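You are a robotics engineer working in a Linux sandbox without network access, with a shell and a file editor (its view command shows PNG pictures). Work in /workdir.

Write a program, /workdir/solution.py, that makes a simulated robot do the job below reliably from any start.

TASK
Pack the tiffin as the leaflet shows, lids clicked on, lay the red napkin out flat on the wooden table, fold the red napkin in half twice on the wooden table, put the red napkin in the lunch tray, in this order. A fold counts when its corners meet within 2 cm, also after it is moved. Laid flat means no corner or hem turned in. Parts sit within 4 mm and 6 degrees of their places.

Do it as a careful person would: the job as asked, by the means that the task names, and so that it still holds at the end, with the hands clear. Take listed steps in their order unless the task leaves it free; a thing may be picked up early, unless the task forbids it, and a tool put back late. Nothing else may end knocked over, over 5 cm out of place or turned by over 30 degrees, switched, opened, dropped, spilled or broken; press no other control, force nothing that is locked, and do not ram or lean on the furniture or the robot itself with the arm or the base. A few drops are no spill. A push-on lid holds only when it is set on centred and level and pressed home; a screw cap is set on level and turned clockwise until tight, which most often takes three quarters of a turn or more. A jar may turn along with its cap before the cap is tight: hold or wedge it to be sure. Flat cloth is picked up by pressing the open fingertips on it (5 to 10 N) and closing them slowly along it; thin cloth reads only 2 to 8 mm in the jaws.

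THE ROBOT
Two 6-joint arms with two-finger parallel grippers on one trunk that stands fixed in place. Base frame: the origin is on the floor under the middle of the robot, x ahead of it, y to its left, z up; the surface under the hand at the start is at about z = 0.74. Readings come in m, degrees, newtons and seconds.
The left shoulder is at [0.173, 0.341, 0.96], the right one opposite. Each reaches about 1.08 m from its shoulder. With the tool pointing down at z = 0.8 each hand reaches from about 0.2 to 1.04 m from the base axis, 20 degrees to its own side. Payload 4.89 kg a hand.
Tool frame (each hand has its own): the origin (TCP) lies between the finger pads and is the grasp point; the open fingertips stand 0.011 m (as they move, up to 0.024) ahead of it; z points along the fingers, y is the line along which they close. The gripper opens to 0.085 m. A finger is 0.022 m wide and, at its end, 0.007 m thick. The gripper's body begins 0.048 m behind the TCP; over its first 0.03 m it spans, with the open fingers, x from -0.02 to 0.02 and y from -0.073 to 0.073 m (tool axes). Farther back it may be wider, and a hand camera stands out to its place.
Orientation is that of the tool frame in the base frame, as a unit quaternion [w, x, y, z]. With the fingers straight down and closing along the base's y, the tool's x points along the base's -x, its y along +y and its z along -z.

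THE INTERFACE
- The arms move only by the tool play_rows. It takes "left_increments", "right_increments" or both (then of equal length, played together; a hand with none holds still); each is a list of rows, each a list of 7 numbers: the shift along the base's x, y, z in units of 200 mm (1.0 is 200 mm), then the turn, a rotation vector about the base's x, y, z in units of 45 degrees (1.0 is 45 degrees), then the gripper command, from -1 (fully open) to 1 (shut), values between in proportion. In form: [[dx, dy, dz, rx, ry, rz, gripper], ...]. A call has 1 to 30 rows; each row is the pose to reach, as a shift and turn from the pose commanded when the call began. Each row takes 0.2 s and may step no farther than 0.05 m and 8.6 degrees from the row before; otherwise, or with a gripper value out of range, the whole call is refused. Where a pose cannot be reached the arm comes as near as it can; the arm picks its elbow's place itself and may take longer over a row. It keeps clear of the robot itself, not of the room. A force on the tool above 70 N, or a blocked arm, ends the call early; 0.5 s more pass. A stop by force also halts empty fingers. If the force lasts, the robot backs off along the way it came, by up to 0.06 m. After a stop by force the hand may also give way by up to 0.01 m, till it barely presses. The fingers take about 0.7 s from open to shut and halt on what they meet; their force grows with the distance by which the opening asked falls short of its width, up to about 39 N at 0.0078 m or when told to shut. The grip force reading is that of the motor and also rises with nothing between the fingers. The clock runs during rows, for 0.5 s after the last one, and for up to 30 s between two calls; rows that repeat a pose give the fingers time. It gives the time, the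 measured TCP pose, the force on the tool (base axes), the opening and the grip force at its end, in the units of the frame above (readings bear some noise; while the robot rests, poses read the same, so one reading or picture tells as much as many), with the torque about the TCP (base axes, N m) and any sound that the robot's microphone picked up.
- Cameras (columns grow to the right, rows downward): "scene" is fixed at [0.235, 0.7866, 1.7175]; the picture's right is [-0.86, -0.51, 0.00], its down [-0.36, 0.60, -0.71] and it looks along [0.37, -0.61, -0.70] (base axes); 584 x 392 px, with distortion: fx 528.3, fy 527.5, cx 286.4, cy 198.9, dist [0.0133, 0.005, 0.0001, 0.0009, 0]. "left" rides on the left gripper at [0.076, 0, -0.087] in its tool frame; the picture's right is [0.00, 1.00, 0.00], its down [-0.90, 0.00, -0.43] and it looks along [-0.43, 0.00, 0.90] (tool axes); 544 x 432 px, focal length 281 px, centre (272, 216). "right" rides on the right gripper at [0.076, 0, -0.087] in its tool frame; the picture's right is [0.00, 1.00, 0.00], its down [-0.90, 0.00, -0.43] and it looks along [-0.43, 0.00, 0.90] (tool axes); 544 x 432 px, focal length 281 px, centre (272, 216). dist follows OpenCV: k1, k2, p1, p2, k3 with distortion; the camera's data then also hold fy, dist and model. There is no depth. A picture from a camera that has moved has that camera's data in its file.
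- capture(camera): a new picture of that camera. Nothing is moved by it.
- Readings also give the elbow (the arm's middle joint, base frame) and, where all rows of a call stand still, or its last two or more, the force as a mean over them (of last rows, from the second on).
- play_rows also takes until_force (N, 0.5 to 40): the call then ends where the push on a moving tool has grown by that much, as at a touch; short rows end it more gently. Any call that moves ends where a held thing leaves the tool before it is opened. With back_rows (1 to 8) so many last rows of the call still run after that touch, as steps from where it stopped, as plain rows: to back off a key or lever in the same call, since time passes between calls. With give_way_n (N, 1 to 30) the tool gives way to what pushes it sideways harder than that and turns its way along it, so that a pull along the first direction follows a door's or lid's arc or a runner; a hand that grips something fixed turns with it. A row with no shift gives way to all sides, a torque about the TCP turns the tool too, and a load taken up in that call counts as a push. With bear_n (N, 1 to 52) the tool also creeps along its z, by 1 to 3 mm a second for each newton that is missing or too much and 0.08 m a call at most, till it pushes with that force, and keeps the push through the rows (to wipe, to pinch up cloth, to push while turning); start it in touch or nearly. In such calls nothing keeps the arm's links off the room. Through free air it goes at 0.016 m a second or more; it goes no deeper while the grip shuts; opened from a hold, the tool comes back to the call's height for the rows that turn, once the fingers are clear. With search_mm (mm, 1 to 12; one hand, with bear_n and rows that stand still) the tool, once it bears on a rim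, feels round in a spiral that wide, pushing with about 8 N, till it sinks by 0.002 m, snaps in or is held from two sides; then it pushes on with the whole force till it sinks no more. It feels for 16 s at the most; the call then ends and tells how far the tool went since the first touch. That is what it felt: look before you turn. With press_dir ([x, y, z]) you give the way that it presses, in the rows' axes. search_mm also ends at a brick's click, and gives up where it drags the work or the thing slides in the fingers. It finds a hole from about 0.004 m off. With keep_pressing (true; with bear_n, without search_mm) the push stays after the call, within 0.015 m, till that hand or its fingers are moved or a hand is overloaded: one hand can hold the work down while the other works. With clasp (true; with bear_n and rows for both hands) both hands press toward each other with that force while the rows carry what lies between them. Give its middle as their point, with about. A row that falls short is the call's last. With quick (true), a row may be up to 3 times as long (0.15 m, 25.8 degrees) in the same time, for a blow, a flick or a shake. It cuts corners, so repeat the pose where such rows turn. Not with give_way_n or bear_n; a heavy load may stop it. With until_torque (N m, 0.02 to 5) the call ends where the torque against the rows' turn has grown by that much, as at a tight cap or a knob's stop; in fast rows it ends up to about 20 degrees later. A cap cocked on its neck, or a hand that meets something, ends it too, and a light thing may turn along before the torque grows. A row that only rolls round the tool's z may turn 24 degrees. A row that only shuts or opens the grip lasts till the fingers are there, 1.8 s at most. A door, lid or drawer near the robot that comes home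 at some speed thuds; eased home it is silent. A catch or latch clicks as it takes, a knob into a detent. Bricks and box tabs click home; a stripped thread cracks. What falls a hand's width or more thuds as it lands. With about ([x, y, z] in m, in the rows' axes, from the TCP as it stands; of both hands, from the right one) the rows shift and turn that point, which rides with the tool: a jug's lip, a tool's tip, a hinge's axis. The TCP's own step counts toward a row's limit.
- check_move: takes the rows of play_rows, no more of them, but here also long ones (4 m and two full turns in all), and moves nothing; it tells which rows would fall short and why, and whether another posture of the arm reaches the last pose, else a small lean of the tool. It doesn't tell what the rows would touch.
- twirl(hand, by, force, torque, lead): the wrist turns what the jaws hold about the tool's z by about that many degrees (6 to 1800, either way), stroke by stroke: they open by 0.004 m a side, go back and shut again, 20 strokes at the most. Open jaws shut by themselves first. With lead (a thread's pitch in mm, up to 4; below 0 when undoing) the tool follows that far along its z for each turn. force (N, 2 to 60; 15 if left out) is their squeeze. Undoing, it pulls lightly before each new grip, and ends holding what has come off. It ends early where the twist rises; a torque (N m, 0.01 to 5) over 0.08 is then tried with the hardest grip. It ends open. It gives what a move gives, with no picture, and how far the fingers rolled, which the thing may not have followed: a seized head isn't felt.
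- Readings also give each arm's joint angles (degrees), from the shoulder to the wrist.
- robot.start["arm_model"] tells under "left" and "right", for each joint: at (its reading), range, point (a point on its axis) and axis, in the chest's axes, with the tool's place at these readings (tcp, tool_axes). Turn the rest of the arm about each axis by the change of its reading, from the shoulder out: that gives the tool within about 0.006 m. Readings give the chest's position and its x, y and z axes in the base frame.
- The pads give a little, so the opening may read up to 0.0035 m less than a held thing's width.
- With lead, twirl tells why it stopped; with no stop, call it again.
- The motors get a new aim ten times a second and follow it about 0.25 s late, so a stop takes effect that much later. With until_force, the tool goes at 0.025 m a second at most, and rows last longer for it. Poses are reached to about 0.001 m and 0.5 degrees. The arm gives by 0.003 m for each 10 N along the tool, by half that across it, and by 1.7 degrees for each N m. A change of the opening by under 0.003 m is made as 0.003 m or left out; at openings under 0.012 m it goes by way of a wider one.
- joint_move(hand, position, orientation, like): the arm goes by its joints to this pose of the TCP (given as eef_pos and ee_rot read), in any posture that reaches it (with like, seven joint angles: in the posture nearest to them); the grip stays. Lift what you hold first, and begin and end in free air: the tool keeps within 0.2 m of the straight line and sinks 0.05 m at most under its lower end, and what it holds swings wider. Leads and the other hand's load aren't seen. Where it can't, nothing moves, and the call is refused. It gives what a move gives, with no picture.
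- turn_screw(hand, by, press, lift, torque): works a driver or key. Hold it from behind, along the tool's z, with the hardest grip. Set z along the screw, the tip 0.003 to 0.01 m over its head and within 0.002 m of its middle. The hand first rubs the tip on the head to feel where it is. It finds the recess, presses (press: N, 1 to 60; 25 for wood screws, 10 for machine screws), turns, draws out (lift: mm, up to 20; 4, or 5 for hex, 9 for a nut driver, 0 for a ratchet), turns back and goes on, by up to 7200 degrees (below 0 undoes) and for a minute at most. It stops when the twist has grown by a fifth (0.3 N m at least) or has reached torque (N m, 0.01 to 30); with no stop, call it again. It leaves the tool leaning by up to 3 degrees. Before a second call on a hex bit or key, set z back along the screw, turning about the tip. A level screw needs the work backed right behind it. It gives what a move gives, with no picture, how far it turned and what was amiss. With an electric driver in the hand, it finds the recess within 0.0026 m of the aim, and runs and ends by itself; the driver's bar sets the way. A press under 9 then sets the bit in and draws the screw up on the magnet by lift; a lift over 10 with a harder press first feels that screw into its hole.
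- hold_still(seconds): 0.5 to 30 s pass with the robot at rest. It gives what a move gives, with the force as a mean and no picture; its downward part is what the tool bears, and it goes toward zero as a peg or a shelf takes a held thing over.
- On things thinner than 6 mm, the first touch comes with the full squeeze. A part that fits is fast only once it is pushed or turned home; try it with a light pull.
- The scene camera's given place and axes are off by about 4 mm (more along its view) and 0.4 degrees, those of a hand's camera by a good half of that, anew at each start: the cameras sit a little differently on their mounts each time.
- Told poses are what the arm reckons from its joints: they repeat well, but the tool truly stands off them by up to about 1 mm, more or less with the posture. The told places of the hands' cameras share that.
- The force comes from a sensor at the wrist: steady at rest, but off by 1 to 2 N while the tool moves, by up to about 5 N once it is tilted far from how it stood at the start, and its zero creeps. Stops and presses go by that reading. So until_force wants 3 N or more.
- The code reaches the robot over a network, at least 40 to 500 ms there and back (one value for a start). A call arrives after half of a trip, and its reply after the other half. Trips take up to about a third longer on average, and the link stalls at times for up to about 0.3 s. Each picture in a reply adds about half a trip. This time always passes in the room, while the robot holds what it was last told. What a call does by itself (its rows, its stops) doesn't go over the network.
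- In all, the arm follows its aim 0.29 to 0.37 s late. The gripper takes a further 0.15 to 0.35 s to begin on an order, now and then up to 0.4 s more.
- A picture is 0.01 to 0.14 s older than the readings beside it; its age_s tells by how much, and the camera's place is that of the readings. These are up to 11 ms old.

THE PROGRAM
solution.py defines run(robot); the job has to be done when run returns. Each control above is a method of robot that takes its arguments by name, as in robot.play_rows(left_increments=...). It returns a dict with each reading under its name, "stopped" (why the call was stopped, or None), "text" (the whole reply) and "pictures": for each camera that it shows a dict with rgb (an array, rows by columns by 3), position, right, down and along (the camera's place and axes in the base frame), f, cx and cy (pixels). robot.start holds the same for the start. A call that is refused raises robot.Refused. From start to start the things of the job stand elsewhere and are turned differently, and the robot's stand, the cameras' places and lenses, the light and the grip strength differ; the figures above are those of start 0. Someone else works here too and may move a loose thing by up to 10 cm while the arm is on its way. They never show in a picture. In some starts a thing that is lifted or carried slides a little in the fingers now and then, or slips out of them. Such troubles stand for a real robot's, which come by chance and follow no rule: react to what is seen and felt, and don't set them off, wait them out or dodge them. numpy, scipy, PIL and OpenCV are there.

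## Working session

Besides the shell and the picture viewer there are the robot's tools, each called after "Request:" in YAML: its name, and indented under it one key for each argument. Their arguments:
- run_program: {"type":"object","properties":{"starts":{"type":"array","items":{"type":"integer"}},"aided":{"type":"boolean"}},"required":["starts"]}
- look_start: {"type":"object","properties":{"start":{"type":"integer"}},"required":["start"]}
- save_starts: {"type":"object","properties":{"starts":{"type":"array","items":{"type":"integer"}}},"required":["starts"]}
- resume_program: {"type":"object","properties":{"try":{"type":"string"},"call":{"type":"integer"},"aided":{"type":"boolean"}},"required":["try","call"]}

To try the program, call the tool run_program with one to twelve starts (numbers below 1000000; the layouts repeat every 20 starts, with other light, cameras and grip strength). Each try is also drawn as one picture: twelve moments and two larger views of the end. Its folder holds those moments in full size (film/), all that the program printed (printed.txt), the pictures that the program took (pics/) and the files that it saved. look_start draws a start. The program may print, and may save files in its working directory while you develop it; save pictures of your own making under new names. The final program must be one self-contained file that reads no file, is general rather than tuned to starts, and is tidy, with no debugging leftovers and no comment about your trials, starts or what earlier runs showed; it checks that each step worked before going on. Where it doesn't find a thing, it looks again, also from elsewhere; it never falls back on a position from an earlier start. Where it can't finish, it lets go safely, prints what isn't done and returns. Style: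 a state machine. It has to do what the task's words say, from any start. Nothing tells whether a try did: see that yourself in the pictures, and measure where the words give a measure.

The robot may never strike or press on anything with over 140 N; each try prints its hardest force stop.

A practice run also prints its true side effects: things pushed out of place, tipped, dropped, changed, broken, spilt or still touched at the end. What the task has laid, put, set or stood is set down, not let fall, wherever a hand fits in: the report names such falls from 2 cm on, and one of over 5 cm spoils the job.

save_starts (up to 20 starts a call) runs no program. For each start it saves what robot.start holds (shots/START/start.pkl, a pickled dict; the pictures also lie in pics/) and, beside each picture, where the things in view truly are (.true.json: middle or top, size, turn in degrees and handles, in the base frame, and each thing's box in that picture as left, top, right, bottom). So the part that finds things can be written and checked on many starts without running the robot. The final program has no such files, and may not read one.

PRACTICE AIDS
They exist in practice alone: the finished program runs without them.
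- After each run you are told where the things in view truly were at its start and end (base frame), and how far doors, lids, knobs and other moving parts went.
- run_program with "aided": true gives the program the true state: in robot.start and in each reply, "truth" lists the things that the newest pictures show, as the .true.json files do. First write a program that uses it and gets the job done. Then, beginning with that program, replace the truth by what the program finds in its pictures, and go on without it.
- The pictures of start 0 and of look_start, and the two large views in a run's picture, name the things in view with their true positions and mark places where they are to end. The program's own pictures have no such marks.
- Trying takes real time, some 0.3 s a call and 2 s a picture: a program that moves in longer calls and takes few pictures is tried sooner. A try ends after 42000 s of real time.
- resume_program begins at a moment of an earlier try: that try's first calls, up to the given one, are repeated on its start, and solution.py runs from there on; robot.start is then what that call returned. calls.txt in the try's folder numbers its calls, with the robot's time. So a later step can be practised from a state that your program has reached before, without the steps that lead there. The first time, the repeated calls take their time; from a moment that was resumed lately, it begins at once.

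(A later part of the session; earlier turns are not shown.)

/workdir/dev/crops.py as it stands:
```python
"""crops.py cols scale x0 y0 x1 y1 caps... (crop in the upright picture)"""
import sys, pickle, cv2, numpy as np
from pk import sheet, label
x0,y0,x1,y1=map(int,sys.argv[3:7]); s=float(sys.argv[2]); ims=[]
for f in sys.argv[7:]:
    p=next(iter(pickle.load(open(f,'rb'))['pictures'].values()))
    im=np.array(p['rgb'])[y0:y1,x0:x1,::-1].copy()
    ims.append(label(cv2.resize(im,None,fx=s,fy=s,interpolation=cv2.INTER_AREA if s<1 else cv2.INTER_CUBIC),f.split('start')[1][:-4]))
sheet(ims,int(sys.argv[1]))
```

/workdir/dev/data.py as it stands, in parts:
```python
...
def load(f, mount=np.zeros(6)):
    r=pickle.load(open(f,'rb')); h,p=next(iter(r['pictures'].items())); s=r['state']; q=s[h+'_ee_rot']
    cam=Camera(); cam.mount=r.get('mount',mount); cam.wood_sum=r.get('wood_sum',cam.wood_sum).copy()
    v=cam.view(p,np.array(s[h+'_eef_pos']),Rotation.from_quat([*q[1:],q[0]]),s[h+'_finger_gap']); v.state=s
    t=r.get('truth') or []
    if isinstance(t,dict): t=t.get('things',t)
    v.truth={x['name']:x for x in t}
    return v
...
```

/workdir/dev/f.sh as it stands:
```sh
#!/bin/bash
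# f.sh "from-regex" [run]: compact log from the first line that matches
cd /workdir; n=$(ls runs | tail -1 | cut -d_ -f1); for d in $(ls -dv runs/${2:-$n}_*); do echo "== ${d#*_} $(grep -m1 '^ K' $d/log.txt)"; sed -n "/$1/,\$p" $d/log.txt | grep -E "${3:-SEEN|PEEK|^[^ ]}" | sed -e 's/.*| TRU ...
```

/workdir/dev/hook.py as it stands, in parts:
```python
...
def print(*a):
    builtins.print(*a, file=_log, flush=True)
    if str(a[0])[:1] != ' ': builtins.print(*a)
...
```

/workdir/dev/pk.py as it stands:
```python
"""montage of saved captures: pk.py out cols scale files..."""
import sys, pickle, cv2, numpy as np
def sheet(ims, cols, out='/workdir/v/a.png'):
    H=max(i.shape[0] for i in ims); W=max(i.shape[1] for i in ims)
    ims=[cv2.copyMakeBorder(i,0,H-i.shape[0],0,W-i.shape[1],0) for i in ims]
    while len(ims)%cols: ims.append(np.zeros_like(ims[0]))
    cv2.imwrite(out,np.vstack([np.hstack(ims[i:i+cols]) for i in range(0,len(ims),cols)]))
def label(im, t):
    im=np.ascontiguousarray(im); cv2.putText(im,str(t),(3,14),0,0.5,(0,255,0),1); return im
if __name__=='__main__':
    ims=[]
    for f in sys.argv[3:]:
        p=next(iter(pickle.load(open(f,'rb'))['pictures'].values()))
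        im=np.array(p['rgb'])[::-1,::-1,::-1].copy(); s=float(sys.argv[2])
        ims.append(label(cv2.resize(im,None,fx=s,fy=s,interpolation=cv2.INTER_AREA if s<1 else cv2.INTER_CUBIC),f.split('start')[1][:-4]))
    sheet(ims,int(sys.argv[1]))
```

Request:
run_program:
  starts: [0,1,2,3,4,5,6,7,8,9,10,11]
  aided: true

```text
start 0: the program ran to its end; ended at 343 s after 200 calls; force stops 0; side effects: none; picture: runs/058_start0/film.png
truly, at the start (base frame, m): bottom tiffin tin middle [0.676, 0.269, 0.771], turned -90.0 degrees; mini mayo tub middle [0.575, 0.343, 0.762], turned 104.0 degrees; cooling ring middle [0.681, 0.401, 0.758], turned -90.0 degrees; cutlet tin middle [0.814, 0.269, 0.773], turned -90.0 degrees; white tub lid middle [0.556, 0.26, 0.755], turned -48.0 degrees; tiffin lid middle [0.814, 0.399, 0.765], turned -90.0 degrees; red napkin middle [0.734, 0.007, 0.754], its own corners [[0.901, 0.091, 0.741], [0.894, -0.089, 0.744], [0.569, -0.078, 0.741], [0.573, 0.087, 0.742]], 40% lying open; wooden table top [0.892, 0.005, 0.74], turned -90.0 degrees; lunch tray top [0.665, -0.324, 0.744], turned -89.0 degrees; lunch tray middle [0.665, -0.324, 0.749], turned -89.0 degrees
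truly, at the end (base frame, m): bottom tiffin tin middle [0.676, 0.269, 0.771], turned -90.0 degrees; mini mayo tub middle [0.575, 0.343, 0.762], turned 104.0 degrees; cooling ring middle [0.681, 0.401, 0.758], turned -90.0 degrees; cutlet tin middle [0.814, 0.269, 0.773], turned -90.0 degrees; white tub lid middle [0.556, 0.26, 0.755], turned -48.0 degrees; tiffin lid middle [0.814, 0.399, 0.765], turned -90.0 degrees; red napkin middle [0.66, -0.327, 0.749], its own corners [[0.74, -0.229, 0.745], [0.736, -0.234, 0.747], [0.735, -0.239, 0.749], [0.735, -0.253, 0.757]], 25% lying open; wooden table top [0.892, 0.005, 0.74], turned -90.0 degrees; lunch tray top [0.665, -0.341, 0.744], turned -90.0 degrees; lunch tray middle [0.665, -0.341, 0.749], turned -90.0 degrees; tiffin board middle [0.706, 0.333, 0.744], turned -90.0 degrees
put the napkin is not in the fingers
put the napkin is not in the fingers

start 1: the program ran to its end; ended at 351 s after 170 calls; force stops 0; side effects: none; picture: runs/058_start1/film.png
truly, at the start (base frame, m): bottom tiffin tin middle [0.576, 0.119, 0.771], turned -90.0 degrees; mini mayo tub middle [0.446, 0.218, 0.762], turned -34.0 degrees; cooling ring middle [0.581, 0.251, 0.758], turned -90.0 degrees; cutlet tin middle [0.714, 0.119, 0.773], turned -90.0 degrees; white tub lid middle [0.471, 0.113, 0.755], turned 20.0 degrees; tiffin lid middle [0.714, 0.249, 0.765], turned -90.0 degrees; red napkin middle [0.634, -0.143, 0.754], its own corners [[0.801, -0.059, 0.741], [0.794, -0.238, 0.744], [0.469, -0.228, 0.741], [0.473, -0.063, 0.742]], 40% lying open; wooden table top [0.793, -0.145, 0.74], turned -90.0 degrees; lunch tray top [0.591, -0.473, 0.744], turned -90.0 degrees; tiffin board middle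 [0.606, 0.183, 0.744], turned -90.0 degrees; lunch tray middle [0.591, -0.473, 0.749], turned -90.0 degrees; tiffin leaflet middle [0.981, -0.025, 0.873], turned -90.0 degrees
truly, at the end (base frame, m): bottom tiffin tin middle [0.576, 0.119, 0.771], turned -90.0 degrees; mini mayo tub middle [0.446, 0.218, 0.762], turned -34.0 degrees; cooling ring middle [0.581, 0.251, 0.758], turned -90.0 degrees; cutlet tin middle [0.714, 0.119, 0.773], turned -90.0 degrees; white tub lid middle [0.471, 0.113, 0.755], turned 20.0 degrees; tiffin lid middle [0.714, 0.249, 0.765], turned -90.0 degrees; red napkin middle [0.587, -0.471, 0.746], its own corners [[0.675, -0.387, 0.745], [0.669, -0.385, 0.745], [0.671, -0.385, 0.746], [0.67, -0.388, 0.754]], 25% lying open; wooden table top [0.793, -0.145, 0.74], turned -90.0 degrees; lunch tray top [0.591, -0.473, 0.744], turned -90.0 degrees; lunch tray middle [0.591, -0.473, 0.749], turned -90.0 degrees; tiffin board middle [0.606, 0.183, 0.744], turned -90.0 degrees

start 2: the program ran to its end; ended at 262 s after 151 calls; force stops 0; side effects: none; picture: runs/058_start2/film.png
truly, at the start (base frame, m): bottom tiffin tin middle [0.626, 0.169, 0.771], turned -90.0 degrees; mini mayo tub middle [0.539, 0.349, 0.762], turned -172.0 degrees; cooling ring middle [0.631, 0.301, 0.758], turned -90.0 degrees; cutlet tin middle [0.764, 0.169, 0.773], turned -90.0 degrees; white tub lid middle [0.492, 0.264, 0.755], turned -20.0 degrees; tiffin lid middle [0.764, 0.299, 0.765], turned -90.0 degrees; red napkin middle [0.684, -0.093, 0.754], its own corners [[0.851, -0.009, 0.741], [0.844, -0.188, 0.744], [0.519, -0.178, 0.741], [0.523, -0.013, 0.742]], 40% lying open; lunch tray top [0.641, -0.423, 0.744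], turned -90.0 degrees; tiffin board middle [0.656, 0.233, 0.744], turned -90.0 degrees; lunch tray middle [0.641, -0.423, 0.749], turned -90.0 degrees
truly, at the end (base frame, m): bottom tiffin tin middle [0.626, 0.169, 0.771], turned -90.0 degrees; mini mayo tub middle [0.539, 0.349, 0.762], turned -172.0 degrees; cooling ring middle [0.631, 0.301, 0.758], turned -90.0 degrees; cutlet tin middle [0.764, 0.169, 0.773], turned -90.0 degrees; white tub lid middle [0.492, 0.264, 0.755], turned -20.0 degrees; red napkin middle [0.567, -0.113, 0.744], its own corners [[0.492, -0.012, 0.741], [0.443, -0.098, 0.74], [0.442, -0.094, 0.74], [0.497, -0.014, 0.748]], 30% lying open; wooden table top [0.843, -0.095, 0.74], turned -90.0 degrees; lunch tray top [0.641, -0.423, 0.744], turned -90.0 degrees; lunch tray middle [0.641, -0.423, 0.749], turned -90.0 degrees; tiffin leaflet middle [1.031, 0.025, 0.873], turned -90.0 degrees; tiffin board middle [0.656, 0.233, 0.744], turned -90.0 degrees

start 3: the program ran to its end; ended at 366 s after 199 calls; force stops 0; side effects: none; picture: runs/058_start3/film.png
truly, at the start (base frame, m): bottom tiffin tin middle [0.576, 0.169, 0.771], turned -90.0 degrees; mini mayo tub middle [0.46, 0.103, 0.76], turned 32.0 degrees; cooling ring middle [0.581, 0.301, 0.758], turned -90.0 degrees; cutlet tin middle [0.714, 0.169, 0.773], turned -90.0 degrees; white tub lid middle [0.443, 0.223, 0.755], turned 40.0 degrees; tiffin lid middle [0.714, 0.299, 0.765], turned -90.0 degrees; red napkin middle [0.634, -0.093, 0.754], its own corners [[0.801, -0.009, 0.741], [0.794, -0.189, 0.744], [0.469, -0.178, 0.741], [0.473, -0.013, 0.742]], 40% lying open; wooden table top [0.792, -0.095, 0.74], turned -90.0 degrees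; lunch tray top [0.591, -0.423, 0.744], turned -90.0 degrees; tiffin board middle [0.606, 0.233, 0.744], turned -90.0 degrees; lunch tray middle [0.591, -0.423, 0.749], turned -90.0 degrees; tiffin leaflet middle [0.981, 0.025, 0.873], turned -90.0 degrees
truly, at the end (base frame, m): bottom tiffin tin middle [0.576, 0.169, 0.771], turned -90.0 degrees; mini mayo tub middle [0.46, 0.103, 0.76], turned 32.0 degrees; cooling ring middle [0.581, 0.301, 0.758], turned -90.0 degrees; cutlet tin middle [0.714, 0.169, 0.773], turned -90.0 degrees; white tub lid middle [0.443, 0.223, 0.755], turned 40.0 degrees; tiffin lid middle [0.714, 0.299, 0.765], turned -90.0 degrees; red napkin middle [0.581, -0.135, 0.745], its own corners [[0.674, -0.053, 0.741], [0.616, -0.022, 0.741], [0.609, -0.017, 0.75], [0.679, -0.07, 0.747]], 29% lying open; wooden table top [0.792, -0.095, 0.74], turned -90.0 degrees; lunch tray middle [0.591, -0.423, 0.749], turned -90.0 degrees; tiffin board middle [0.606, 0.233, 0.744], turned -90.0 degrees
put the napkin is not in the fingers
put the napkin is not in the fingers
put the napkin is not in the fingers

start 4: the program ran to its end; ended at 375 s after 202 calls; force stops 0; side effects: none; picture: runs/058_start4/film.png
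truly, at the start (base frame, m): bottom tiffin tin middle [0.724, 0.168, 0.771], turned -91.0 degrees; mini mayo tub middle [0.609, 0.326, 0.762], turned 130.0 degrees; cooling ring middle [0.732, 0.3, 0.758], turned -91.0 degrees; cutlet tin middle [0.862, 0.166, 0.773], turned -91.0 degrees; white tub lid middle [0.597, 0.097, 0.751], turned -172.0 degrees; tiffin lid middle [0.864, 0.296, 0.765], turned -91.0 degrees; red napkin middle [0.784, -0.093, 0.754], its own corners [[0.951, -0.009, 0.741], [0.944, -0.189, 0.744], [0.619, -0.178, 0.741], [0.623, -0.013, 0.742]], 40% lying open; wooden table top [0.942, -0.095, 0.74], turned -90.0 degrees; lunch tray top [0.741, -0.423, 0.744], turned -90.0 degrees; tiffin board middle [0.755, 0.232, 0.744], turned -91.0 degrees
truly, at the end (base frame, m): bottom tiffin tin middle [0.724, 0.168, 0.771], turned -91.0 degrees; mini mayo tub middle [0.609, 0.326, 0.762], turned 130.0 degrees; cooling ring middle [0.732, 0.3, 0.758], turned -91.0 degrees; cutlet tin middle [0.862, 0.166, 0.773], turned -91.0 degrees; white tub lid middle [0.597, 0.097, 0.751], turned -172.0 degrees; tiffin lid middle [0.864, 0.296, 0.765], turned -91.0 degrees; red napkin middle [0.734, -0.423, 0.749], its own corners [[0.809, -0.323, 0.745], [0.806, -0.325, 0.746], [0.806, -0.329, 0.747], [0.814, -0.349, 0.753]], 24% lying open; wooden table top [0.942, -0.095, 0.74], turned -90.0 degrees; lunch tray top [0.741, -0.423, 0.744], turned -90.0 degrees; lunch tray middle [0.741, -0.423, 0.749], turned -90.0 degrees; tiffin board middle [0.755, 0.232, 0.744], turned -91.0 degrees
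put the napkin is not in the fingers
put the napkin is not in the fingers

start 5: the program ran to its end; ended at 256 s after 137 calls; force stops 0; side effects: none; picture: runs/058_start5/film.png
truly, at the start (base frame, m): bottom tiffin tin middle [0.726, 0.277, 0.771], turned -90.0 degrees; mini mayo tub middle [0.581, 0.424, 0.759], turned 161.0 degrees; cooling ring middle [0.731, 0.409, 0.758], turned -90.0 degrees; cutlet tin middle [0.864, 0.277, 0.773], turned -90.0 degrees; white tub lid middle [0.592, 0.307, 0.755], turned -14.0 degrees; tiffin lid middle [0.864, 0.407, 0.765], turned -90.0 degrees; red napkin middle [0.784, 0.007, 0.754], its own corners [[0.951, 0.091, 0.741], [0.944, -0.089, 0.744], [0.619, -0.078, 0.741], [0.623, 0.087, 0.742]], 40% lying open; wooden table top [0.942, 0.005, 0.74], turned -90.0 degrees; lunch tray top [0.741, -0.323, 0.744], turned -90.0 degrees; lunch tray middle [0.741, -0.323, 0.749], turned -90.0 degrees; tiffin board middle [0.756, 0.341, 0.744], turned -90.0 degrees
truly, at the end (base frame, m): bottom tiffin tin middle [0.726, 0.277, 0.771], turned -90.0 degrees; mini mayo tub middle [0.581, 0.424, 0.759], turned 161.0 degrees; cooling ring middle [0.731, 0.409, 0.758], turned -90.0 degrees; cutlet tin middle [0.864, 0.277, 0.773], turned -90.0 degrees; white tub lid middle [0.592, 0.307, 0.755], turned -14.0 degrees; tiffin lid middle [0.864, 0.407, 0.765], turned -90.0 degrees; red napkin middle [0.665, -0.02, 0.746], its own corners [[0.598, 0.087, 0.741], [0.539, -0.036, 0.74], [0.538, -0.03, 0.743], [0.597, 0.087, 0.748]], 30% lying open; wooden table top [0.942, 0.005, 0.74], turned -90.0 degrees; lunch tray top [0.741, -0.323, 0.744], turned -90.0 degrees; lunch tray middle [0.741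, -0.323, 0.749], turned -90.0 degrees; tiffin leaflet middle [1.131, 0.125, 0.873], turned -90.0 degrees; tiffin board middle [0.756, 0.341, 0.744], turned -90.0 degrees

start 6: the program ran to its end; ended at 268 s after 152 calls; force stops 0; side effects: none; picture: runs/058_start6/film.png
truly, at the start (base frame, m): bottom tiffin tin middle [0.626, 0.219, 0.771], turned -90.0 degrees; mini mayo tub middle [0.507, 0.302, 0.762], turned -4.0 degrees; cooling ring middle [0.631, 0.351, 0.758], turned -90.0 degrees; cutlet tin middle [0.764, 0.219, 0.773], turned -90.0 degrees; white tub lid middle [0.507, 0.149, 0.752], turned -59.0 degrees; tiffin lid middle [0.764, 0.349, 0.765], turned -90.0 degrees; red napkin middle [0.684, -0.043, 0.754], its own corners [[0.851, 0.041, 0.741], [0.844, -0.139, 0.744], [0.519, -0.128, 0.741], [0.523, 0.037, 0.742]], 40% lying open; wooden table top [0.842, -0.045, 0.74], turned -90.0 degrees; lunch tray top [0.641, -0.373, 0.744], turned -90.0 degrees; tiffin board middle [0.656, 0.283, 0.744], turned -90.0 degrees; lunch tray middle [0.641, -0.373, 0.749], turned -90.0 degrees; tiffin leaflet middle [1.031, 0.075, 0.873], turned -90.0 degrees
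truly, at the end (base frame, m): bottom tiffin tin middle [0.626, 0.219, 0.771], turned -90.0 degrees; mini mayo tub middle [0.507, 0.302, 0.762], turned -4.0 degrees; cooling ring middle [0.631, 0.351, 0.758], turned -90.0 degrees; cutlet tin middle [0.764, 0.219, 0.773], turned -90.0 degrees; white tub lid middle [0.507, 0.149, 0.752], turned -59.0 degrees; tiffin lid middle [0.764, 0.349, 0.765], turned -90.0 degrees; red napkin middle [0.558, -0.074, 0.744], its own corners [[0.489, 0.04, 0.741], [0.426, -0.108, 0.73], [0.429, -0.079, 0.725], [0.494, 0.03, 0.747]], 33% lying open; wooden table top [0.842, -0.045, 0.74], turned -90.0 degrees; lunch tray top [0.641, -0.373, 0.744], turned -90.0 degrees; lunch tray middle [0.641, -0.373, 0.749], turned -90.0 degrees; tiffin leaflet middle [1.031, 0.075, 0.873], turned -90.0 degrees; tiffin board middle [0.656, 0.283, 0.744], turned -90.0 degrees

start 7: the program ran to its end; ended at 355 s after 210 calls; force stops 0; side effects: none; picture: runs/058_start7/film.png
truly, at the start (base frame, m): bottom tiffin tin middle [0.623, 0.177, 0.771], turned -90.0 degrees; mini mayo tub middle [0.519, 0.22, 0.762], turned -166.0 degrees; cooling ring middle [0.628, 0.309, 0.758], turned -90.0 degrees; cutlet tin middle [0.761, 0.177, 0.773], turned -90.0 degrees; white tub lid middle [0.524, 0.099, 0.751], turned 71.0 degrees; tiffin lid middle [0.761, 0.307, 0.765], turned -90.0 degrees; red napkin middle [0.684, -0.093, 0.754], its own corners [[0.851, -0.009, 0.741], [0.844, -0.188, 0.744], [0.519, -0.178, 0.741], [0.523, -0.013, 0.742]], 40% lying open; wooden table top [0.843, -0.095, 0.74], turned -90.0 degrees; lunch tray top [0.619, -0.427, 0.744], turned -92.0 degrees; tiffin board middle [0.653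, 0.241, 0.744], turned -90.0 degrees; lunch tray middle [0.619, -0.427, 0.749], turned -92.0 degrees
truly, at the end (base frame, m): bottom tiffin tin middle [0.623, 0.177, 0.771], turned -90.0 degrees; mini mayo tub middle [0.519, 0.22, 0.762], turned -166.0 degrees; cooling ring middle [0.628, 0.309, 0.758], turned -90.0 degrees; cutlet tin middle [0.761, 0.177, 0.773], turned -90.0 degrees; white tub lid middle [0.524, 0.099, 0.751], turned 71.0 degrees; tiffin lid middle [0.761, 0.307, 0.765], turned -90.0 degrees; red napkin middle [0.624, -0.135, 0.742], its own corners [[0.723, -0.051, 0.741], [0.692, -0.046, 0.741], [0.694, -0.045, 0.742], [0.72, -0.056, 0.746]], 27% lying open; wooden table top [0.843, -0.095, 0.74], turned -90.0 degrees; lunch tray middle [0.619, -0.427, 0.749], turned -92.0 degrees; tiffin board middle [0.653, 0.241, 0.744], turned -90.0 degrees
put the napkin is not in the fingers
put the napkin is not in the fingers
put the napkin is not in the fingers

start 8: the program ran to its end; ended at 298 s after 163 calls; force stops 0; side effects: none; picture: runs/058_start8/film.png
truly, at the start (base frame, m): bottom tiffin tin middle [0.626, 0.169, 0.771], turned -90.0 degrees; mini mayo tub middle [0.48, 0.306, 0.759], turned 49.0 degrees; cooling ring middle [0.631, 0.301, 0.758], turned -90.0 degrees; cutlet tin middle [0.764, 0.169, 0.773], turned -90.0 degrees; white tub lid middle [0.511, 0.09, 0.751], turned 173.0 degrees; tiffin lid middle [0.764, 0.299, 0.765], turned -90.0 degrees; red napkin middle [0.684, -0.093, 0.754], its own corners [[0.851, -0.009, 0.741], [0.844, -0.188, 0.744], [0.519, -0.178, 0.741], [0.523, -0.013, 0.742]], 40% lying open; wooden table top [0.843, -0.095, 0.74], turned -90.0 degrees;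 lunch tray top [0.641, -0.423, 0.744], turned -90.0 degrees; lunch tray middle [0.641, -0.423, 0.749], turned -90.0 degrees; tiffin board middle [0.656, 0.233, 0.744], turned -90.0 degrees
truly, at the end (base frame, m): bottom tiffin tin middle [0.626, 0.169, 0.771], turned -90.0 degrees; mini mayo tub middle [0.48, 0.306, 0.759], turned 49.0 degrees; cooling ring middle [0.631, 0.301, 0.758], turned -90.0 degrees; cutlet tin middle [0.764, 0.169, 0.773], turned -90.0 degrees; white tub lid middle [0.511, 0.09, 0.751], turned 173.0 degrees; tiffin lid middle [0.764, 0.299, 0.765], turned -90.0 degrees; red napkin middle [0.626, -0.408, 0.749], its own corners [[0.731, -0.34, 0.745], [0.642, -0.293, 0.769], [0.651, -0.294, 0.771], [0.737, -0.35, 0.752]], 30% lying open; wooden table top [0.843, -0.095, 0.74], turned -90.0 degrees; lunch tray top [0.641, -0.423, 0.744], turned -90.0 degrees; lunch tray middle [0.641, -0.423, 0.749], turned -90.0 degrees; tiffin board middle [0.656, 0.233, 0.744], turned -90.0 degrees

start 9: the program ran to its end; ended at 352 s after 209 calls; force stops 0; side effects: none; picture: runs/058_start9/film.png
truly, at the start (base frame, m): bottom tiffin tin middle [0.526, 0.319, 0.771], turned -90.0 degrees; mini mayo tub middle [0.425, 0.401, 0.762], turned -75.0 degrees; cooling ring middle [0.531, 0.451, 0.758], turned -90.0 degrees; cutlet tin middle [0.664, 0.319, 0.773], turned -90.0 degrees; white tub lid middle [0.389, 0.257, 0.751], turned -57.0 degrees; tiffin lid middle [0.664, 0.449, 0.765], turned -90.0 degrees; red napkin middle [0.584, 0.057, 0.754], its own corners [[0.751, 0.141, 0.741], [0.744, -0.039, 0.744], [0.419, -0.028, 0.741], [0.423, 0.137, 0.742]], 40% lying open; wooden table top [0.742, 0.055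, 0.74], turned -90.0 degrees; lunch tray top [0.541, -0.273, 0.744], turned -90.0 degrees; tiffin board middle [0.556, 0.383, 0.744], turned -90.0 degrees; lunch tray middle [0.541, -0.273, 0.749], turned -90.0 degrees; tiffin leaflet middle [0.931, 0.175, 0.873], turned -90.0 degrees
truly, at the end (base frame, m): bottom tiffin tin middle [0.526, 0.319, 0.771], turned -90.0 degrees; mini mayo tub middle [0.425, 0.401, 0.762], turned -75.0 degrees; cooling ring middle [0.531, 0.451, 0.758], turned -90.0 degrees; cutlet tin middle [0.664, 0.319, 0.773], turned -90.0 degrees; white tub lid middle [0.389, 0.257, 0.751], turned -57.0 degrees; tiffin lid middle [0.664, 0.449, 0.765], turned -90.0 degrees; red napkin middle [0.537, -0.262, 0.752], its own corners [[0.66, -0.22, 0.745], [0.556, -0.149, 0.766], [0.56, -0.149, 0.767], [0.651, -0.222, 0.751]], 26% lying open; wooden table top [0.742, 0.055, 0.74], turned -90.0 degrees; lunch tray top [0.541, -0.273, 0.744], turned -90.0 degrees; lunch tray middle [0.541, -0.273, 0.749], turned -90.0 degrees; tiffin board middle [0.556, 0.383, 0.744], turned -90.0 degrees
put the napkin is not in the fingers
put the napkin is not in the fingers

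start 10: the program ran to its end; ended at 424 s after 207 calls; force stops 0; side effects: none; picture: runs/058_start10/film.png
truly, at the start (base frame, m): bottom tiffin tin middle [0.607, 0.177, 0.768], turned 86.0 degrees; mini mayo tub middle [0.529, 0.447, 0.76], turned 50.0 degrees; cooling ring middle [0.679, 0.405, 0.758], turned -89.0 degrees; cutlet tin middle [0.813, 0.274, 0.773], turned -89.0 degrees; white tub lid middle [0.575, 0.286, 0.755], turned -89.0 degrees; tiffin lid middle [0.812, 0.404, 0.765], turned -89.0 degrees; red napkin middle [0.734, 0.007, 0.754], its own corners [[0.901, 0.091, 0.741], [0.894, -0.089, 0.744], [0.569, -0.078, 0.741], [0.573, 0.087, 0.742]], 40% lying open; wooden table top [0.892, 0.005, 0.74], turned -90.0 degrees; lunch tray top [0.691, -0.323, 0.744], turned -90.0 degrees; tiffin board middle [0.705, 0.337, 0.744], turned -89.0 degrees; lunch tray middle [0.691, -0.323, 0.749], turned -90.0 degrees
truly, at the end (base frame, m): bottom tiffin tin middle [0.607, 0.177, 0.768], turned 86.0 degrees; mini mayo tub middle [0.529, 0.447, 0.76], turned 50.0 degrees; cooling ring middle [0.679, 0.405, 0.758], turned -89.0 degrees; cutlet tin middle [0.813, 0.274, 0.773], turned -89.0 degrees; white tub lid middle [0.575, 0.286, 0.755], turned -89.0 degrees; tiffin lid middle [0.812, 0.404, 0.765], turned -89.0 degrees; red napkin middle [0.682, -0.324, 0.749], its own corners [[0.761, -0.216, 0.745], [0.754, -0.221, 0.746], [0.74, -0.232, 0.753], [0.736, -0.248, 0.754]], 26% lying open; wooden table top [0.892, 0.005, 0.74], turned -90.0 degrees; lunch tray top [0.691, -0.323, 0.744], turned -90.0 degrees; lunch tray middle [0.691, -0.323, 0.749], turned -90.0 degrees; tiffin board middle [0.705, 0.337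, 0.744], turned -89.0 degrees
put the napkin is not in the fingers

start 11: the program ran to its end; ended at 296 s after 169 calls; force stops 0; side effects: none; picture: runs/058_start11/film.png
truly, at the start (base frame, m): bottom tiffin tin middle [0.577, 0.217, 0.771], turned -87.0 degrees; mini mayo tub middle [0.472, 0.372, 0.762], turned -89.0 degrees; cooling ring middle [0.575, 0.349, 0.758], turned -87.0 degrees; cutlet tin middle [0.715, 0.224, 0.773], turned -87.0 degrees; white tub lid middle [0.438, 0.252, 0.754], turned 176.0 degrees; tiffin lid middle [0.708, 0.354, 0.765], turned -87.0 degrees; red napkin middle [0.634, -0.043, 0.754], its own corners [[0.801, 0.041, 0.741], [0.794, -0.138, 0.744], [0.469, -0.128, 0.741], [0.473, 0.037, 0.742]], 40% lying open; wooden table top [0.793, -0.045, 0.74], turned -90.0 degrees; lunch tray top [0.591, -0.373, 0.744], turned -90.0 degrees; tiffin board middle [0.604, 0.282, 0.744], turned -87.0 degrees; lunch tray middle [0.591, -0.373, 0.749], turned -90.0 degrees; tiffin leaflet middle [0.981, 0.075, 0.873], turned -90.0 degrees
truly, at the end (base frame, m): bottom tiffin tin middle [0.577, 0.217, 0.771], turned -87.0 degrees; mini mayo tub middle [0.472, 0.372, 0.762], turned -89.0 degrees; cooling ring middle [0.575, 0.349, 0.758], turned -87.0 degrees; cutlet tin middle [0.715, 0.224, 0.773], turned -87.0 degrees; white tub lid middle [0.438, 0.252, 0.754], turned 176.0 degrees; tiffin lid middle [0.708, 0.354, 0.765], turned -87.0 degrees; red napkin middle [0.591, -0.374, 0.747], its own corners [[0.693, -0.299, 0.745], [0.681, -0.297, 0.747], [0.669, -0.286, 0.746], [0.664, -0.288, 0.756]], 27% lying open; wooden table top [0.793, -0.045, 0.74], turned -90.0 degrees; lunch tray top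 [0.591, -0.373, 0.744], turned -90.0 degrees; lunch tray middle [0.591, -0.373, 0.749], turned -90.0 degrees; tiffin board middle [0.604, 0.282, 0.744], turned -87.0 degrees
```

```bash
cd /workdir; dev/f.sh "down1" 058 "down1|lift2|down2|pinch3|end" | cut -c1-150; python3 dev/crops.py 4 2 170 170 380 310 $(for s in 0 4 8 1 5 9 2 6 10 3 7 11; do p=$(grep -m1 'PEEK lift2' runs/058_start$s/log.txt | sed 's/.* pic \([0-9]*\).*/\1/'); printf "runs/058_start$s/cap_%03d.pkl " $p; done)
```

```text
== start0  K {'gap2': 0.037, 'lean2': 20, 'in2': 0.012, 'f2': 22, 'in3': 0.004, 'f3': 8}
 down1 372,91,2 370,87,1 15,90,1 17,88,9 top 26 PAIRS 5 8 0.0019 0.0019 p28 c94
 lift2 352,91,5 351,87,1 33,90,1 37,88,9 top 39 PAIRS 6 9 0.0048 0.0026 p34 c114
 down2 38,90,1 37,86,2 36,86,3 43,87,13 top 27 SPREAD 13 0.0048 0.0026 p35 c121
 pinch3 250,63,1 246,64,2 246,65,3 245,57,13 top 14 SPREAD 14 0.0851 0.0 p43 c154
 pinch3 251,64,1 247,66,2 247,66,3 246,59,13 top 13 SPREAD 14 0.0851 0.0 p48 c172
 pinch3 250,64,1 247,65,2 246,66,3 245,58,14 top 25 SPREAD 15 0.0851 0.0019 p53 c190
 end 241,-222,5 237,-227,7 236,-232,9 236,-246,17 top 31 SPREAD 27 0.0851 0.0851 p55 c200
== start1  K {'first': 0.025, 'gap2': 0.04, 'lean2': 12, 'in2': 0.014, 'f2': 16, 'in3': 0.005, 'f3': 16}
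 down1 369,94,2 369,88,1 10,87,1 12,86,9 top 26 PAIRS 6 8 0.002 0.002 p28 c94
 lift2 349,89,2 351,84,1 29,80,1 31,79,9 top 34 PAIRS 5 8 0.0027 0.0027 p36 c120
 down2 43,92,1 37,85,1 37,87,2 43,89,11 top 29 SPREAD 12 0.0027 0.0024 p37 c127
 pinch3 270,64,1 263,68,1 264,68,2 267,63,10 top 20 SPREAD 11 0.0848 0.0027 p45 c160
 end 273,-232,5 267,-230,5 269,-230,6 268,-233,14 top 17 SPREAD 10 0.0848 0.0848 p47 c170
== start2  K {'marks': (1, -1), 'gap2': 0.04, 'lean2': 12, 'in2': 0.015, 'f2': 16, 'in3': 0.007, 'f3': 12}
 down1 368,92,1 363,93,1 5,91,1 11,88,9 top 26 PAIRS 5 10 0.002 0.002 p31 c117
 lift2 348,93,1 356,84,1 14,82,1 27,87,9 top 34 PAIRS 12 16 0.002 0.0024 p37 c136
 down2 42,96,1 -7,10,0 -8,14,0 47,94,8 top 36 DIAG -4 0.002 0.0024 p38 c143
== start3  K {'first': 0.05, 'gap2': 0.04, 'lean2': 12, 'in2': 0.018, 'f2': 16, 'in3': 0.004, 'f3': 8}
 down1 377,81,2 370,82,1 13,88,1 23,85,8 top 28 PAIRS 7 13 0.002 0.0023 p28 c94
 lift2 352,65,4 346,69,1 35,79,1 46,75,8 top 56 PAIRS 8 14 0.0097 0.0027 p36 c120
 down2 37,80,1 4,22,1 0,16,10 58,85,5 top 36 SPREAD 90 0.0094 0.0027 p37 c127
 pinch3 273,56,2 214,88,1 208,92,10 279,39,7 top 30 SPREAD 89 0.085 0.0 p45 c160
 pinch3 273,54,1 215,85,1 209,90,10 279,36,7 top 32 SPREAD 88 0.085 0.0 p50 c178
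 pinch3 273,54,1 215,85,1 208,91,10 278,36,7 top 32 SPREAD 89 0.085 0.0008 p55 c196
== start4  K {'gap2': 0.037, 'lean2': 20, 'in2': 0.012, 'f2': 22, 'in3': 0.005, 'f3': 16}
 down1 370,94,2 369,92,1 10,81,1 13,85,8 top 26 PAIRS 2 9 0.002 0.0024 p28 c94
 lift2 349,90,1 346,90,1 29,84,1 33,86,8 top 41 PAIRS 3 8 0.0027 0.0024 p34 c114
 down2 41,89,1 39,86,1 38,88,2 46,92,9 top 29 SPREAD 12 0.0027 0.0024 p35 c121
 pinch3 271,69,1 267,70,1 269,71,2 274,63,9 top 18 SPREAD 13 0.0853 0.0 p43 c154
 pinch3 271,67,1 267,69,1 269,70,2 274,60,8 top 18 SPREAD 13 0.0853 0.0017 p48 c173
 pinch3 271,65,1 267,67,1 268,68,2 273,57,9 top 26 SPREAD 14 0.0853 0.0031 p53 c192
 end 259,-213,5 256,-215,6 256,-219,7 264,-239,13 top 31 SPREAD 28 0.0853 0.0853 p55 c202
== start5  K {'first': 0.025, 'gap2': 0.04, 'lean2': 12, 'in2': 0.014, 'f2': 16, 'in3': 0.007, 'f3': 12}
 down1 368,94,3 368,96,1 10,86,1 13,85,10 top 26 PAIRS 3 10 0.0019 0.0019 p28 c95
 lift2 350,85,2 351,87,1 24,83,1 29,83,10 top 36 PAIRS 2 10 0.0024 0.0029 p36 c122
 down2 47,90,1 -12,-33,0 -13,-28,3 46,90,9 top 39 DIAG -4 0.0024 0.0029 p37 c129
== start6  K {'marks': (1, -1), 'gap2': 0.04, 'lean2': 12, 'in2': 0.015, 'f2': 16, 'in3': 0.004, 'f3': 8}
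 down1 360,92,1 365,90,1 11,91,1 4,72,12 top 26 PAIRS 5 23 0.0019 0.0019 p31 c117
 lift2 343,95,1 354,88,1 29,113,1 23,85,9 top 35 PAIRS 13 30 0.0019 0.0031 p37 c137
 down2 38,99,1 -25,-49,-10 -22,-20,-15 43,89,7 top 30 DIAG -21 0.0019 0.0031 p38 c144
== start7  K {'first': 0.05, 'gap2': 0.04, 'lean2': 12, 'in2': 0.018, 'f2': 16, 'in3': 0.005, 'f3': 16}
 down1 363,107,1 375,79,1 18,83,1 6,89,9 top 23 PAIRS 30 16 0.0021 0.0021 p32 c102
 lift2 344,88,1 352,59,1 29,65,1 30,81,8 top 60 PAIRS 30 17 0.0024 0.0027 p40 c128
 down2 46,109,1 39,78,1 38,79,2 51,106,7 top 29 SPREAD 32 0.0024 0.0027 p41 c135
 pinch3 272,77,1 242,82,1 243,83,2 269,73,6 top 18 SPREAD 30 0.0852 0.0024 p49 c168
 pinch3 272,76,1 242,82,1 243,82,2 269,71,6 top 18 SPREAD 31 0.0852 0.0048 p54 c187
 pinch3 273,74,1 242,79,1 244,80,2 270,69,6 top 18 SPREAD 31 0.0852 0.0039 p59 c206
== start8  K {'gap2': 0.037, 'lean2': 20, 'in2': 0.012, 'f2': 22, 'in3': 0.007, 'f3': 12}
 down1 371,94,1 366,95,1 7,80,1 14,90,10 top 25 PAIRS 5 15 0.0024 0.002 p28 c94
 lift2 351,96,1 347,97,1 20,77,1 30,85,9 top 30 PAIRS 4 15 0.002 0.0024 p34 c113
 down2 35,80,1 -4,-24,1 -8,-13,1 43,90,9 top 50 DIAG -21 0.002 0.0024 p35 c120
 pinch3 263,63,1 160,100,1 171,104,1 274,56,8 top 47 DIAG -22 0.0848 0.0016 p43 c153
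 end 280,-233,5 191,-186,29 200,-187,31 286,-243,12 top 38 DIAG -16 0.0848 0.0853 p45 c163
== start9  K {'first': 0.025, 'gap2': 0.04, 'lean2': 12, 'in2': 0.014, 'f2': 16, 'in3': 0.004, 'f3': 8}
 down1 369,93,2 369,94,1 10,86,1 13,88,7 top 26 PAIRS 1 7 0.0023 0.0023 p28 c97
 lift2 349,87,2 353,86,1 25,83,1 33,88,7 top 35 PAIRS 4 11 0.002 0.0026 p36 c123
 down2 43,94,1 -5,-35,1 -7,-33,2 44,83,8 top 35 DIAG 9 0.002 0.0026 p37 c130
 pinch3 284,61,1 153,104,1 155,107,2 273,59,8 top 35 DIAG 9 0.0851 0.0013 p45 c163
 pinch3 284,62,1 153,104,1 155,107,2 272,59,8 top 35 DIAG 9 0.0851 0.0 p50 c181
 pinch3 286,56,1 154,102,1 157,104,2 275,54,8 top 35 DIAG 7 0.0851 0.0036 p55 c199
 end 309,-261,5 205,-190,26 209,-190,27 300,-263,11 top 40 DIAG 4 0.0851 0.0851 p57 c209
== start10  K {'marks': (1, -1), 'gap2': 0.04, 'lean2': 12, 'in2': 0.015, 'f2': 16, 'in3': 0.005, 'f3': 16}
 down1 373,91,1 369,86,1 12,93,1 19,88,11 top 27 PAIRS 6 13 0.002 0.002 p31 c119
 lift2 352,93,1 351,88,1 29,89,1 36,84,11 top 32 PAIRS 5 13 0.0032 0.0028 p37 c138
 down2 43,100,1 42,94,2 41,81,6 48,81,16 top 28 SPREAD 25 0.0032 0.0028 p38 c145
 pinch3 280,67,1 274,68,2 261,68,6 262,61,16 top 38 SPREAD 24 0.0852 0.006 p46 c178
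 pinch3 275,65,1 269,67,2 255,67,7 257,55,14 top 23 SPREAD 24 0.0852 0.0036 p51 c197
 end 262,-205,5 255,-210,6 241,-221,13 237,-237,14 top 32 SPREAD 42 0.0852 0.0852 p53 c207
== start11  K {'first': 0.05, 'gap2': 0.04, 'lean2': 12, 'in2': 0.018, 'f2': 16, 'in3': 0.007, 'f3': 12}
 down1 379,84,1 379,73,1 22,90,1 24,91,10 top 25 PAIRS 11 9 0.0023 0.0021 p27 c92
 lift2 345,78,1 340,71,1 43,78,1 46,75,9 top 56 PAIRS 9 9 0.0032 0.0032 p35 c119
 down2 76,116,1 68,103,3 44,89,1 43,84,9 top 32 SPREAD 47 0.0032 0.0032 p36 c126
 pinch3 291,46,1 277,51,4 260,73,1 256,73,10 top 19 SPREAD 45 0.0851 0.0069 p44 c159
 end 292,-237,5 280,-235,7 268,-224,6 263,-226,16 top 27 SPREAD 33 0.0851 0.0851 p46 c169
```

View /workdir/v/a.png

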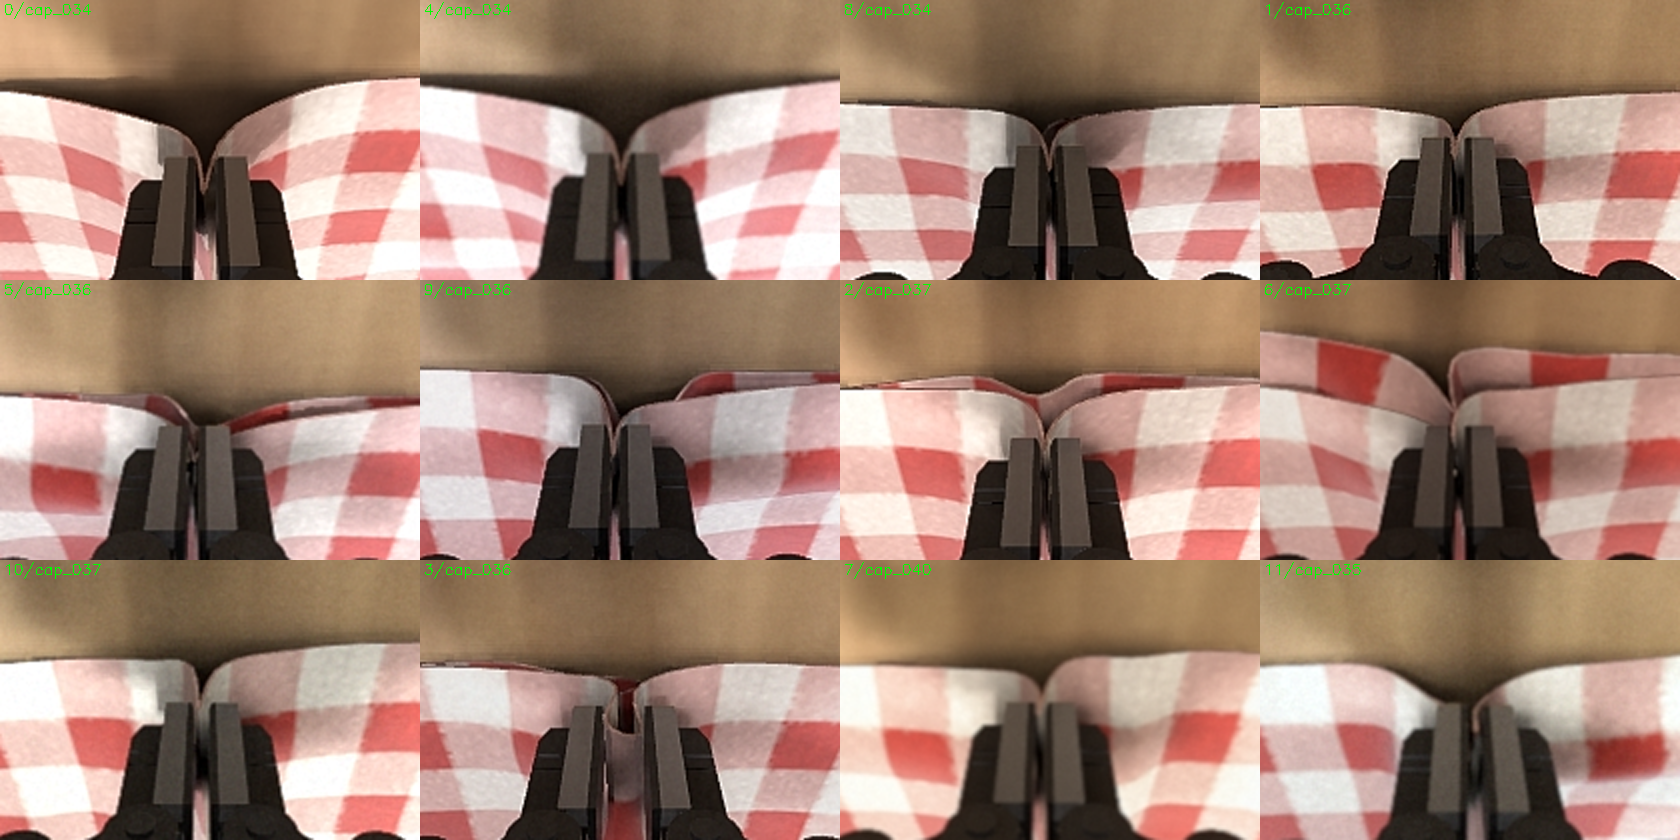

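```bash
cd /workdir && python3 dev/crops.py 6 2.3 212 215 332 315 runs/058_start0/cap_0{42,43,47,48,52,53}.pkl runs/058_start4/cap_0{42,43,47,48,52,53}.pkl runs/058_start1/cap_0{44,45}.pkl runs/058_start11/cap_0{43,44}.pkl runs/058_start10/cap_0{45,46}.pkl runs/058_start7/cap_0{48,49,53,54,58,59}.pkl; sed -n '/PEEK down2/,$p' runs/058_start0/log.txt | grep -E ' r p=|SEEN|PEEK' | sed -n '6,26p' | cut -c1-170; python3 - <<'E'
import pickle,glob
for f in sorted(glob.glob('runs/058_start0/cap_*.pkl')):
    t=pickle.load(open(f,'rb')).get('truth'); t=t.get('things',t) if isinstance(t,dict) else t
    for x in t or []:
        if x['name']=='lunch tray' and 'centre' in x: print(f[-7:-4],x['centre'][1],end='; ')
E
```

```text
      t=218.5 r p=[0.5991, -0.4066, 1.0097] e=[ 0.1  0.1 -0.3] F=[0.4, -1.2, 0.4] g=0.0851/0.0    
 SEEN 217,93 220,-83 39,-89 39,90 share 0.260 skew 4 sides [176. 181. 179. 178.] dents [1. 2. 3. 1.] | TRUE 38,90,1 37,86,2 36,86,3 43,87,13 top 13 open 0.26 SPREAD 13 pi
      t=225.9 r p=[0.6281, -0.0034, 0.9091] e=[ 0.4  0.4 -0.9] F=[0.0, -0.2, 0.6] g=0.0816/0.1    
      t=227.3 r p=[0.6279, -0.0034, 0.784] e=[0.2 0.4 0. ] F=[0.1, 0.2, 1.3] g=0.0816/0.0    
      t=228.7 r p=[0.6277, -0.0032, 0.7598] e=[-0.   0.6 -0.2] F=[1.0, 0.1, 1.4] g=0.0816/0.0    
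      t=231.3 r p=[0.6284, -0.0033, 0.7549] e=[ 0.7  0.5 -5.1] F=[-1.0, -1.3, 8.7] g=0.0806/3.9 {'bear_n': 6}   
      t=233.9 r p=[0.6605, -0.0359, 0.7554] e=[-0.9 -0.5  0.5] F=[-0.8, 0.7, 2.0] g=0.0803/0.2 {'bear_n': 6}   
      t=239.2 r p=[0.6612, -0.0366, 0.755] e=[ 0.7 -0.7 -0.4] F=[0.5, 0.2, 5.4] g=0.0806/1.7 {'bear_n': 6}   
      t=240.3 r p=[0.6612, -0.0367, 0.755] e=[ 0.  -0.1  0. ] F=[0.4, 0.2, 5.5] g=0.0806/1.8    
      t=241.5 r p=[0.6606, -0.036, 0.7941] e=[ -0.6   0.6 -20.9] F=[-0.1, -0.4, -0.8] g=0.0803/0.2    row 3 (right hand): the held thing left the tool; the commanded pose
      t=243.0 r p=[0.6607, -0.0359, 0.9099] e=[ 0.1  0.1 -0.1] F=[-0.7, -0.5, -0.3] g=0.0803/0.0    
      t=245.7 r p=[0.5989, -0.407, 1.0097] e=[-0.1 -0.3 -0.3] F=[-0.9, 0.4, 0.3] g=0.0845/0.1    
 SEEN 250,63 257,-113 78,-117 72,61 share 0.257 skew -4 sides [176. 178. 178. 178.] dents [3. 0. 2. 3.] | TRUE 250,63,1 246,64,2 246,65,3 245,57,13 top 15 open 0.27 SPREA
      t=253.2 r p=[0.6664, -0.1181, 0.9097] e=[ 0.  -0.6 -0.3] F=[-0.1, -1.0, 0.5] g=0.0317/0.0    
      t=255.4 r p=[0.6666, -0.117, 0.7942] e=[ 0.2  0.5 -0.1] F=[-0.6, -1.0, 0.4] g=0.0317/0.1    
      t=256.9 r p=[0.6665, -0.1171, 0.7696] e=[ 0.1  0.4 -0.7] F=[-0.6, -0.1, 1.8] g=0.0317/0.0    
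      t=258.8 r p=[0.6667, -0.1168, 0.7656] e=[ 0.3  0.7 -4.7] F=[-1.3, -0.4, 7.7] g=0.032/0.0 {'bear_n': 8}   
 PEEK press3 250,63,1 246,64,2 246,65,3 245,57,13 top 15 open 0.27 SPREAD 14 gaps 0.0851 0.032 pic 42 call 151
      t=262.9 r p=[0.6669, -0.1089, 0.767] e=[ 0.4 -1.1  1.4] F=[-0.8, -0.8, 8.8] g=0.0/2.6 {'bear_n': 8}   
      t=264.4 r p=[0.6663, -0.105, 0.7668] e=[-0.5 -0.1 -0.2] F=[0.2, -2.8, 9.3] g=0.0/25.6    
 PEEK pinch3 250,63,1 246,64,2 246,65,3 245,57,13 top 14 open 0.26 SPREAD 14 gaps 0.0851 0.0 pic 43 call 154
001 -0.324; 002 -0.324; 003 -0.324; 004 -0.324; 005 -0.324; 006 -0.324; 007 -0.324; 008 -0.324; 009 -0.324; 010 -0.324; 011 -0.324; 012 -0.324; 013 -0.324; 014 -0.324; 015 -0.324; 016 -0.324; 017 -0.324; 018 -0.324; 019 -0.324; 020 -0.324; 021 -0.324; 022 -0.324; 023 -0.324; 024 -0.324; 025 -0.324; 026 -0.324; 027 -0.324; 028 -0.324; 029 -0.324; 030 -0.324; 031 -0.324; 032 -0.324; 033 -0.324; 034 -0.324; 035 -0.324; 036 -0.324; 037 -0.324; 038 -0.324; 039 -0.324; 040 -0.324; 041 -0.324; 042 -0.324; 043 -0.324; 044 -0.324; 045 -0.324; 046 -0.324; 047 -0.324; 048 -0.324; 049 -0.324; 050 -0.324; 051 -0.324; 052 -0.324; 053 -0.324; 054 -0.341; 055 -0.341; 
```

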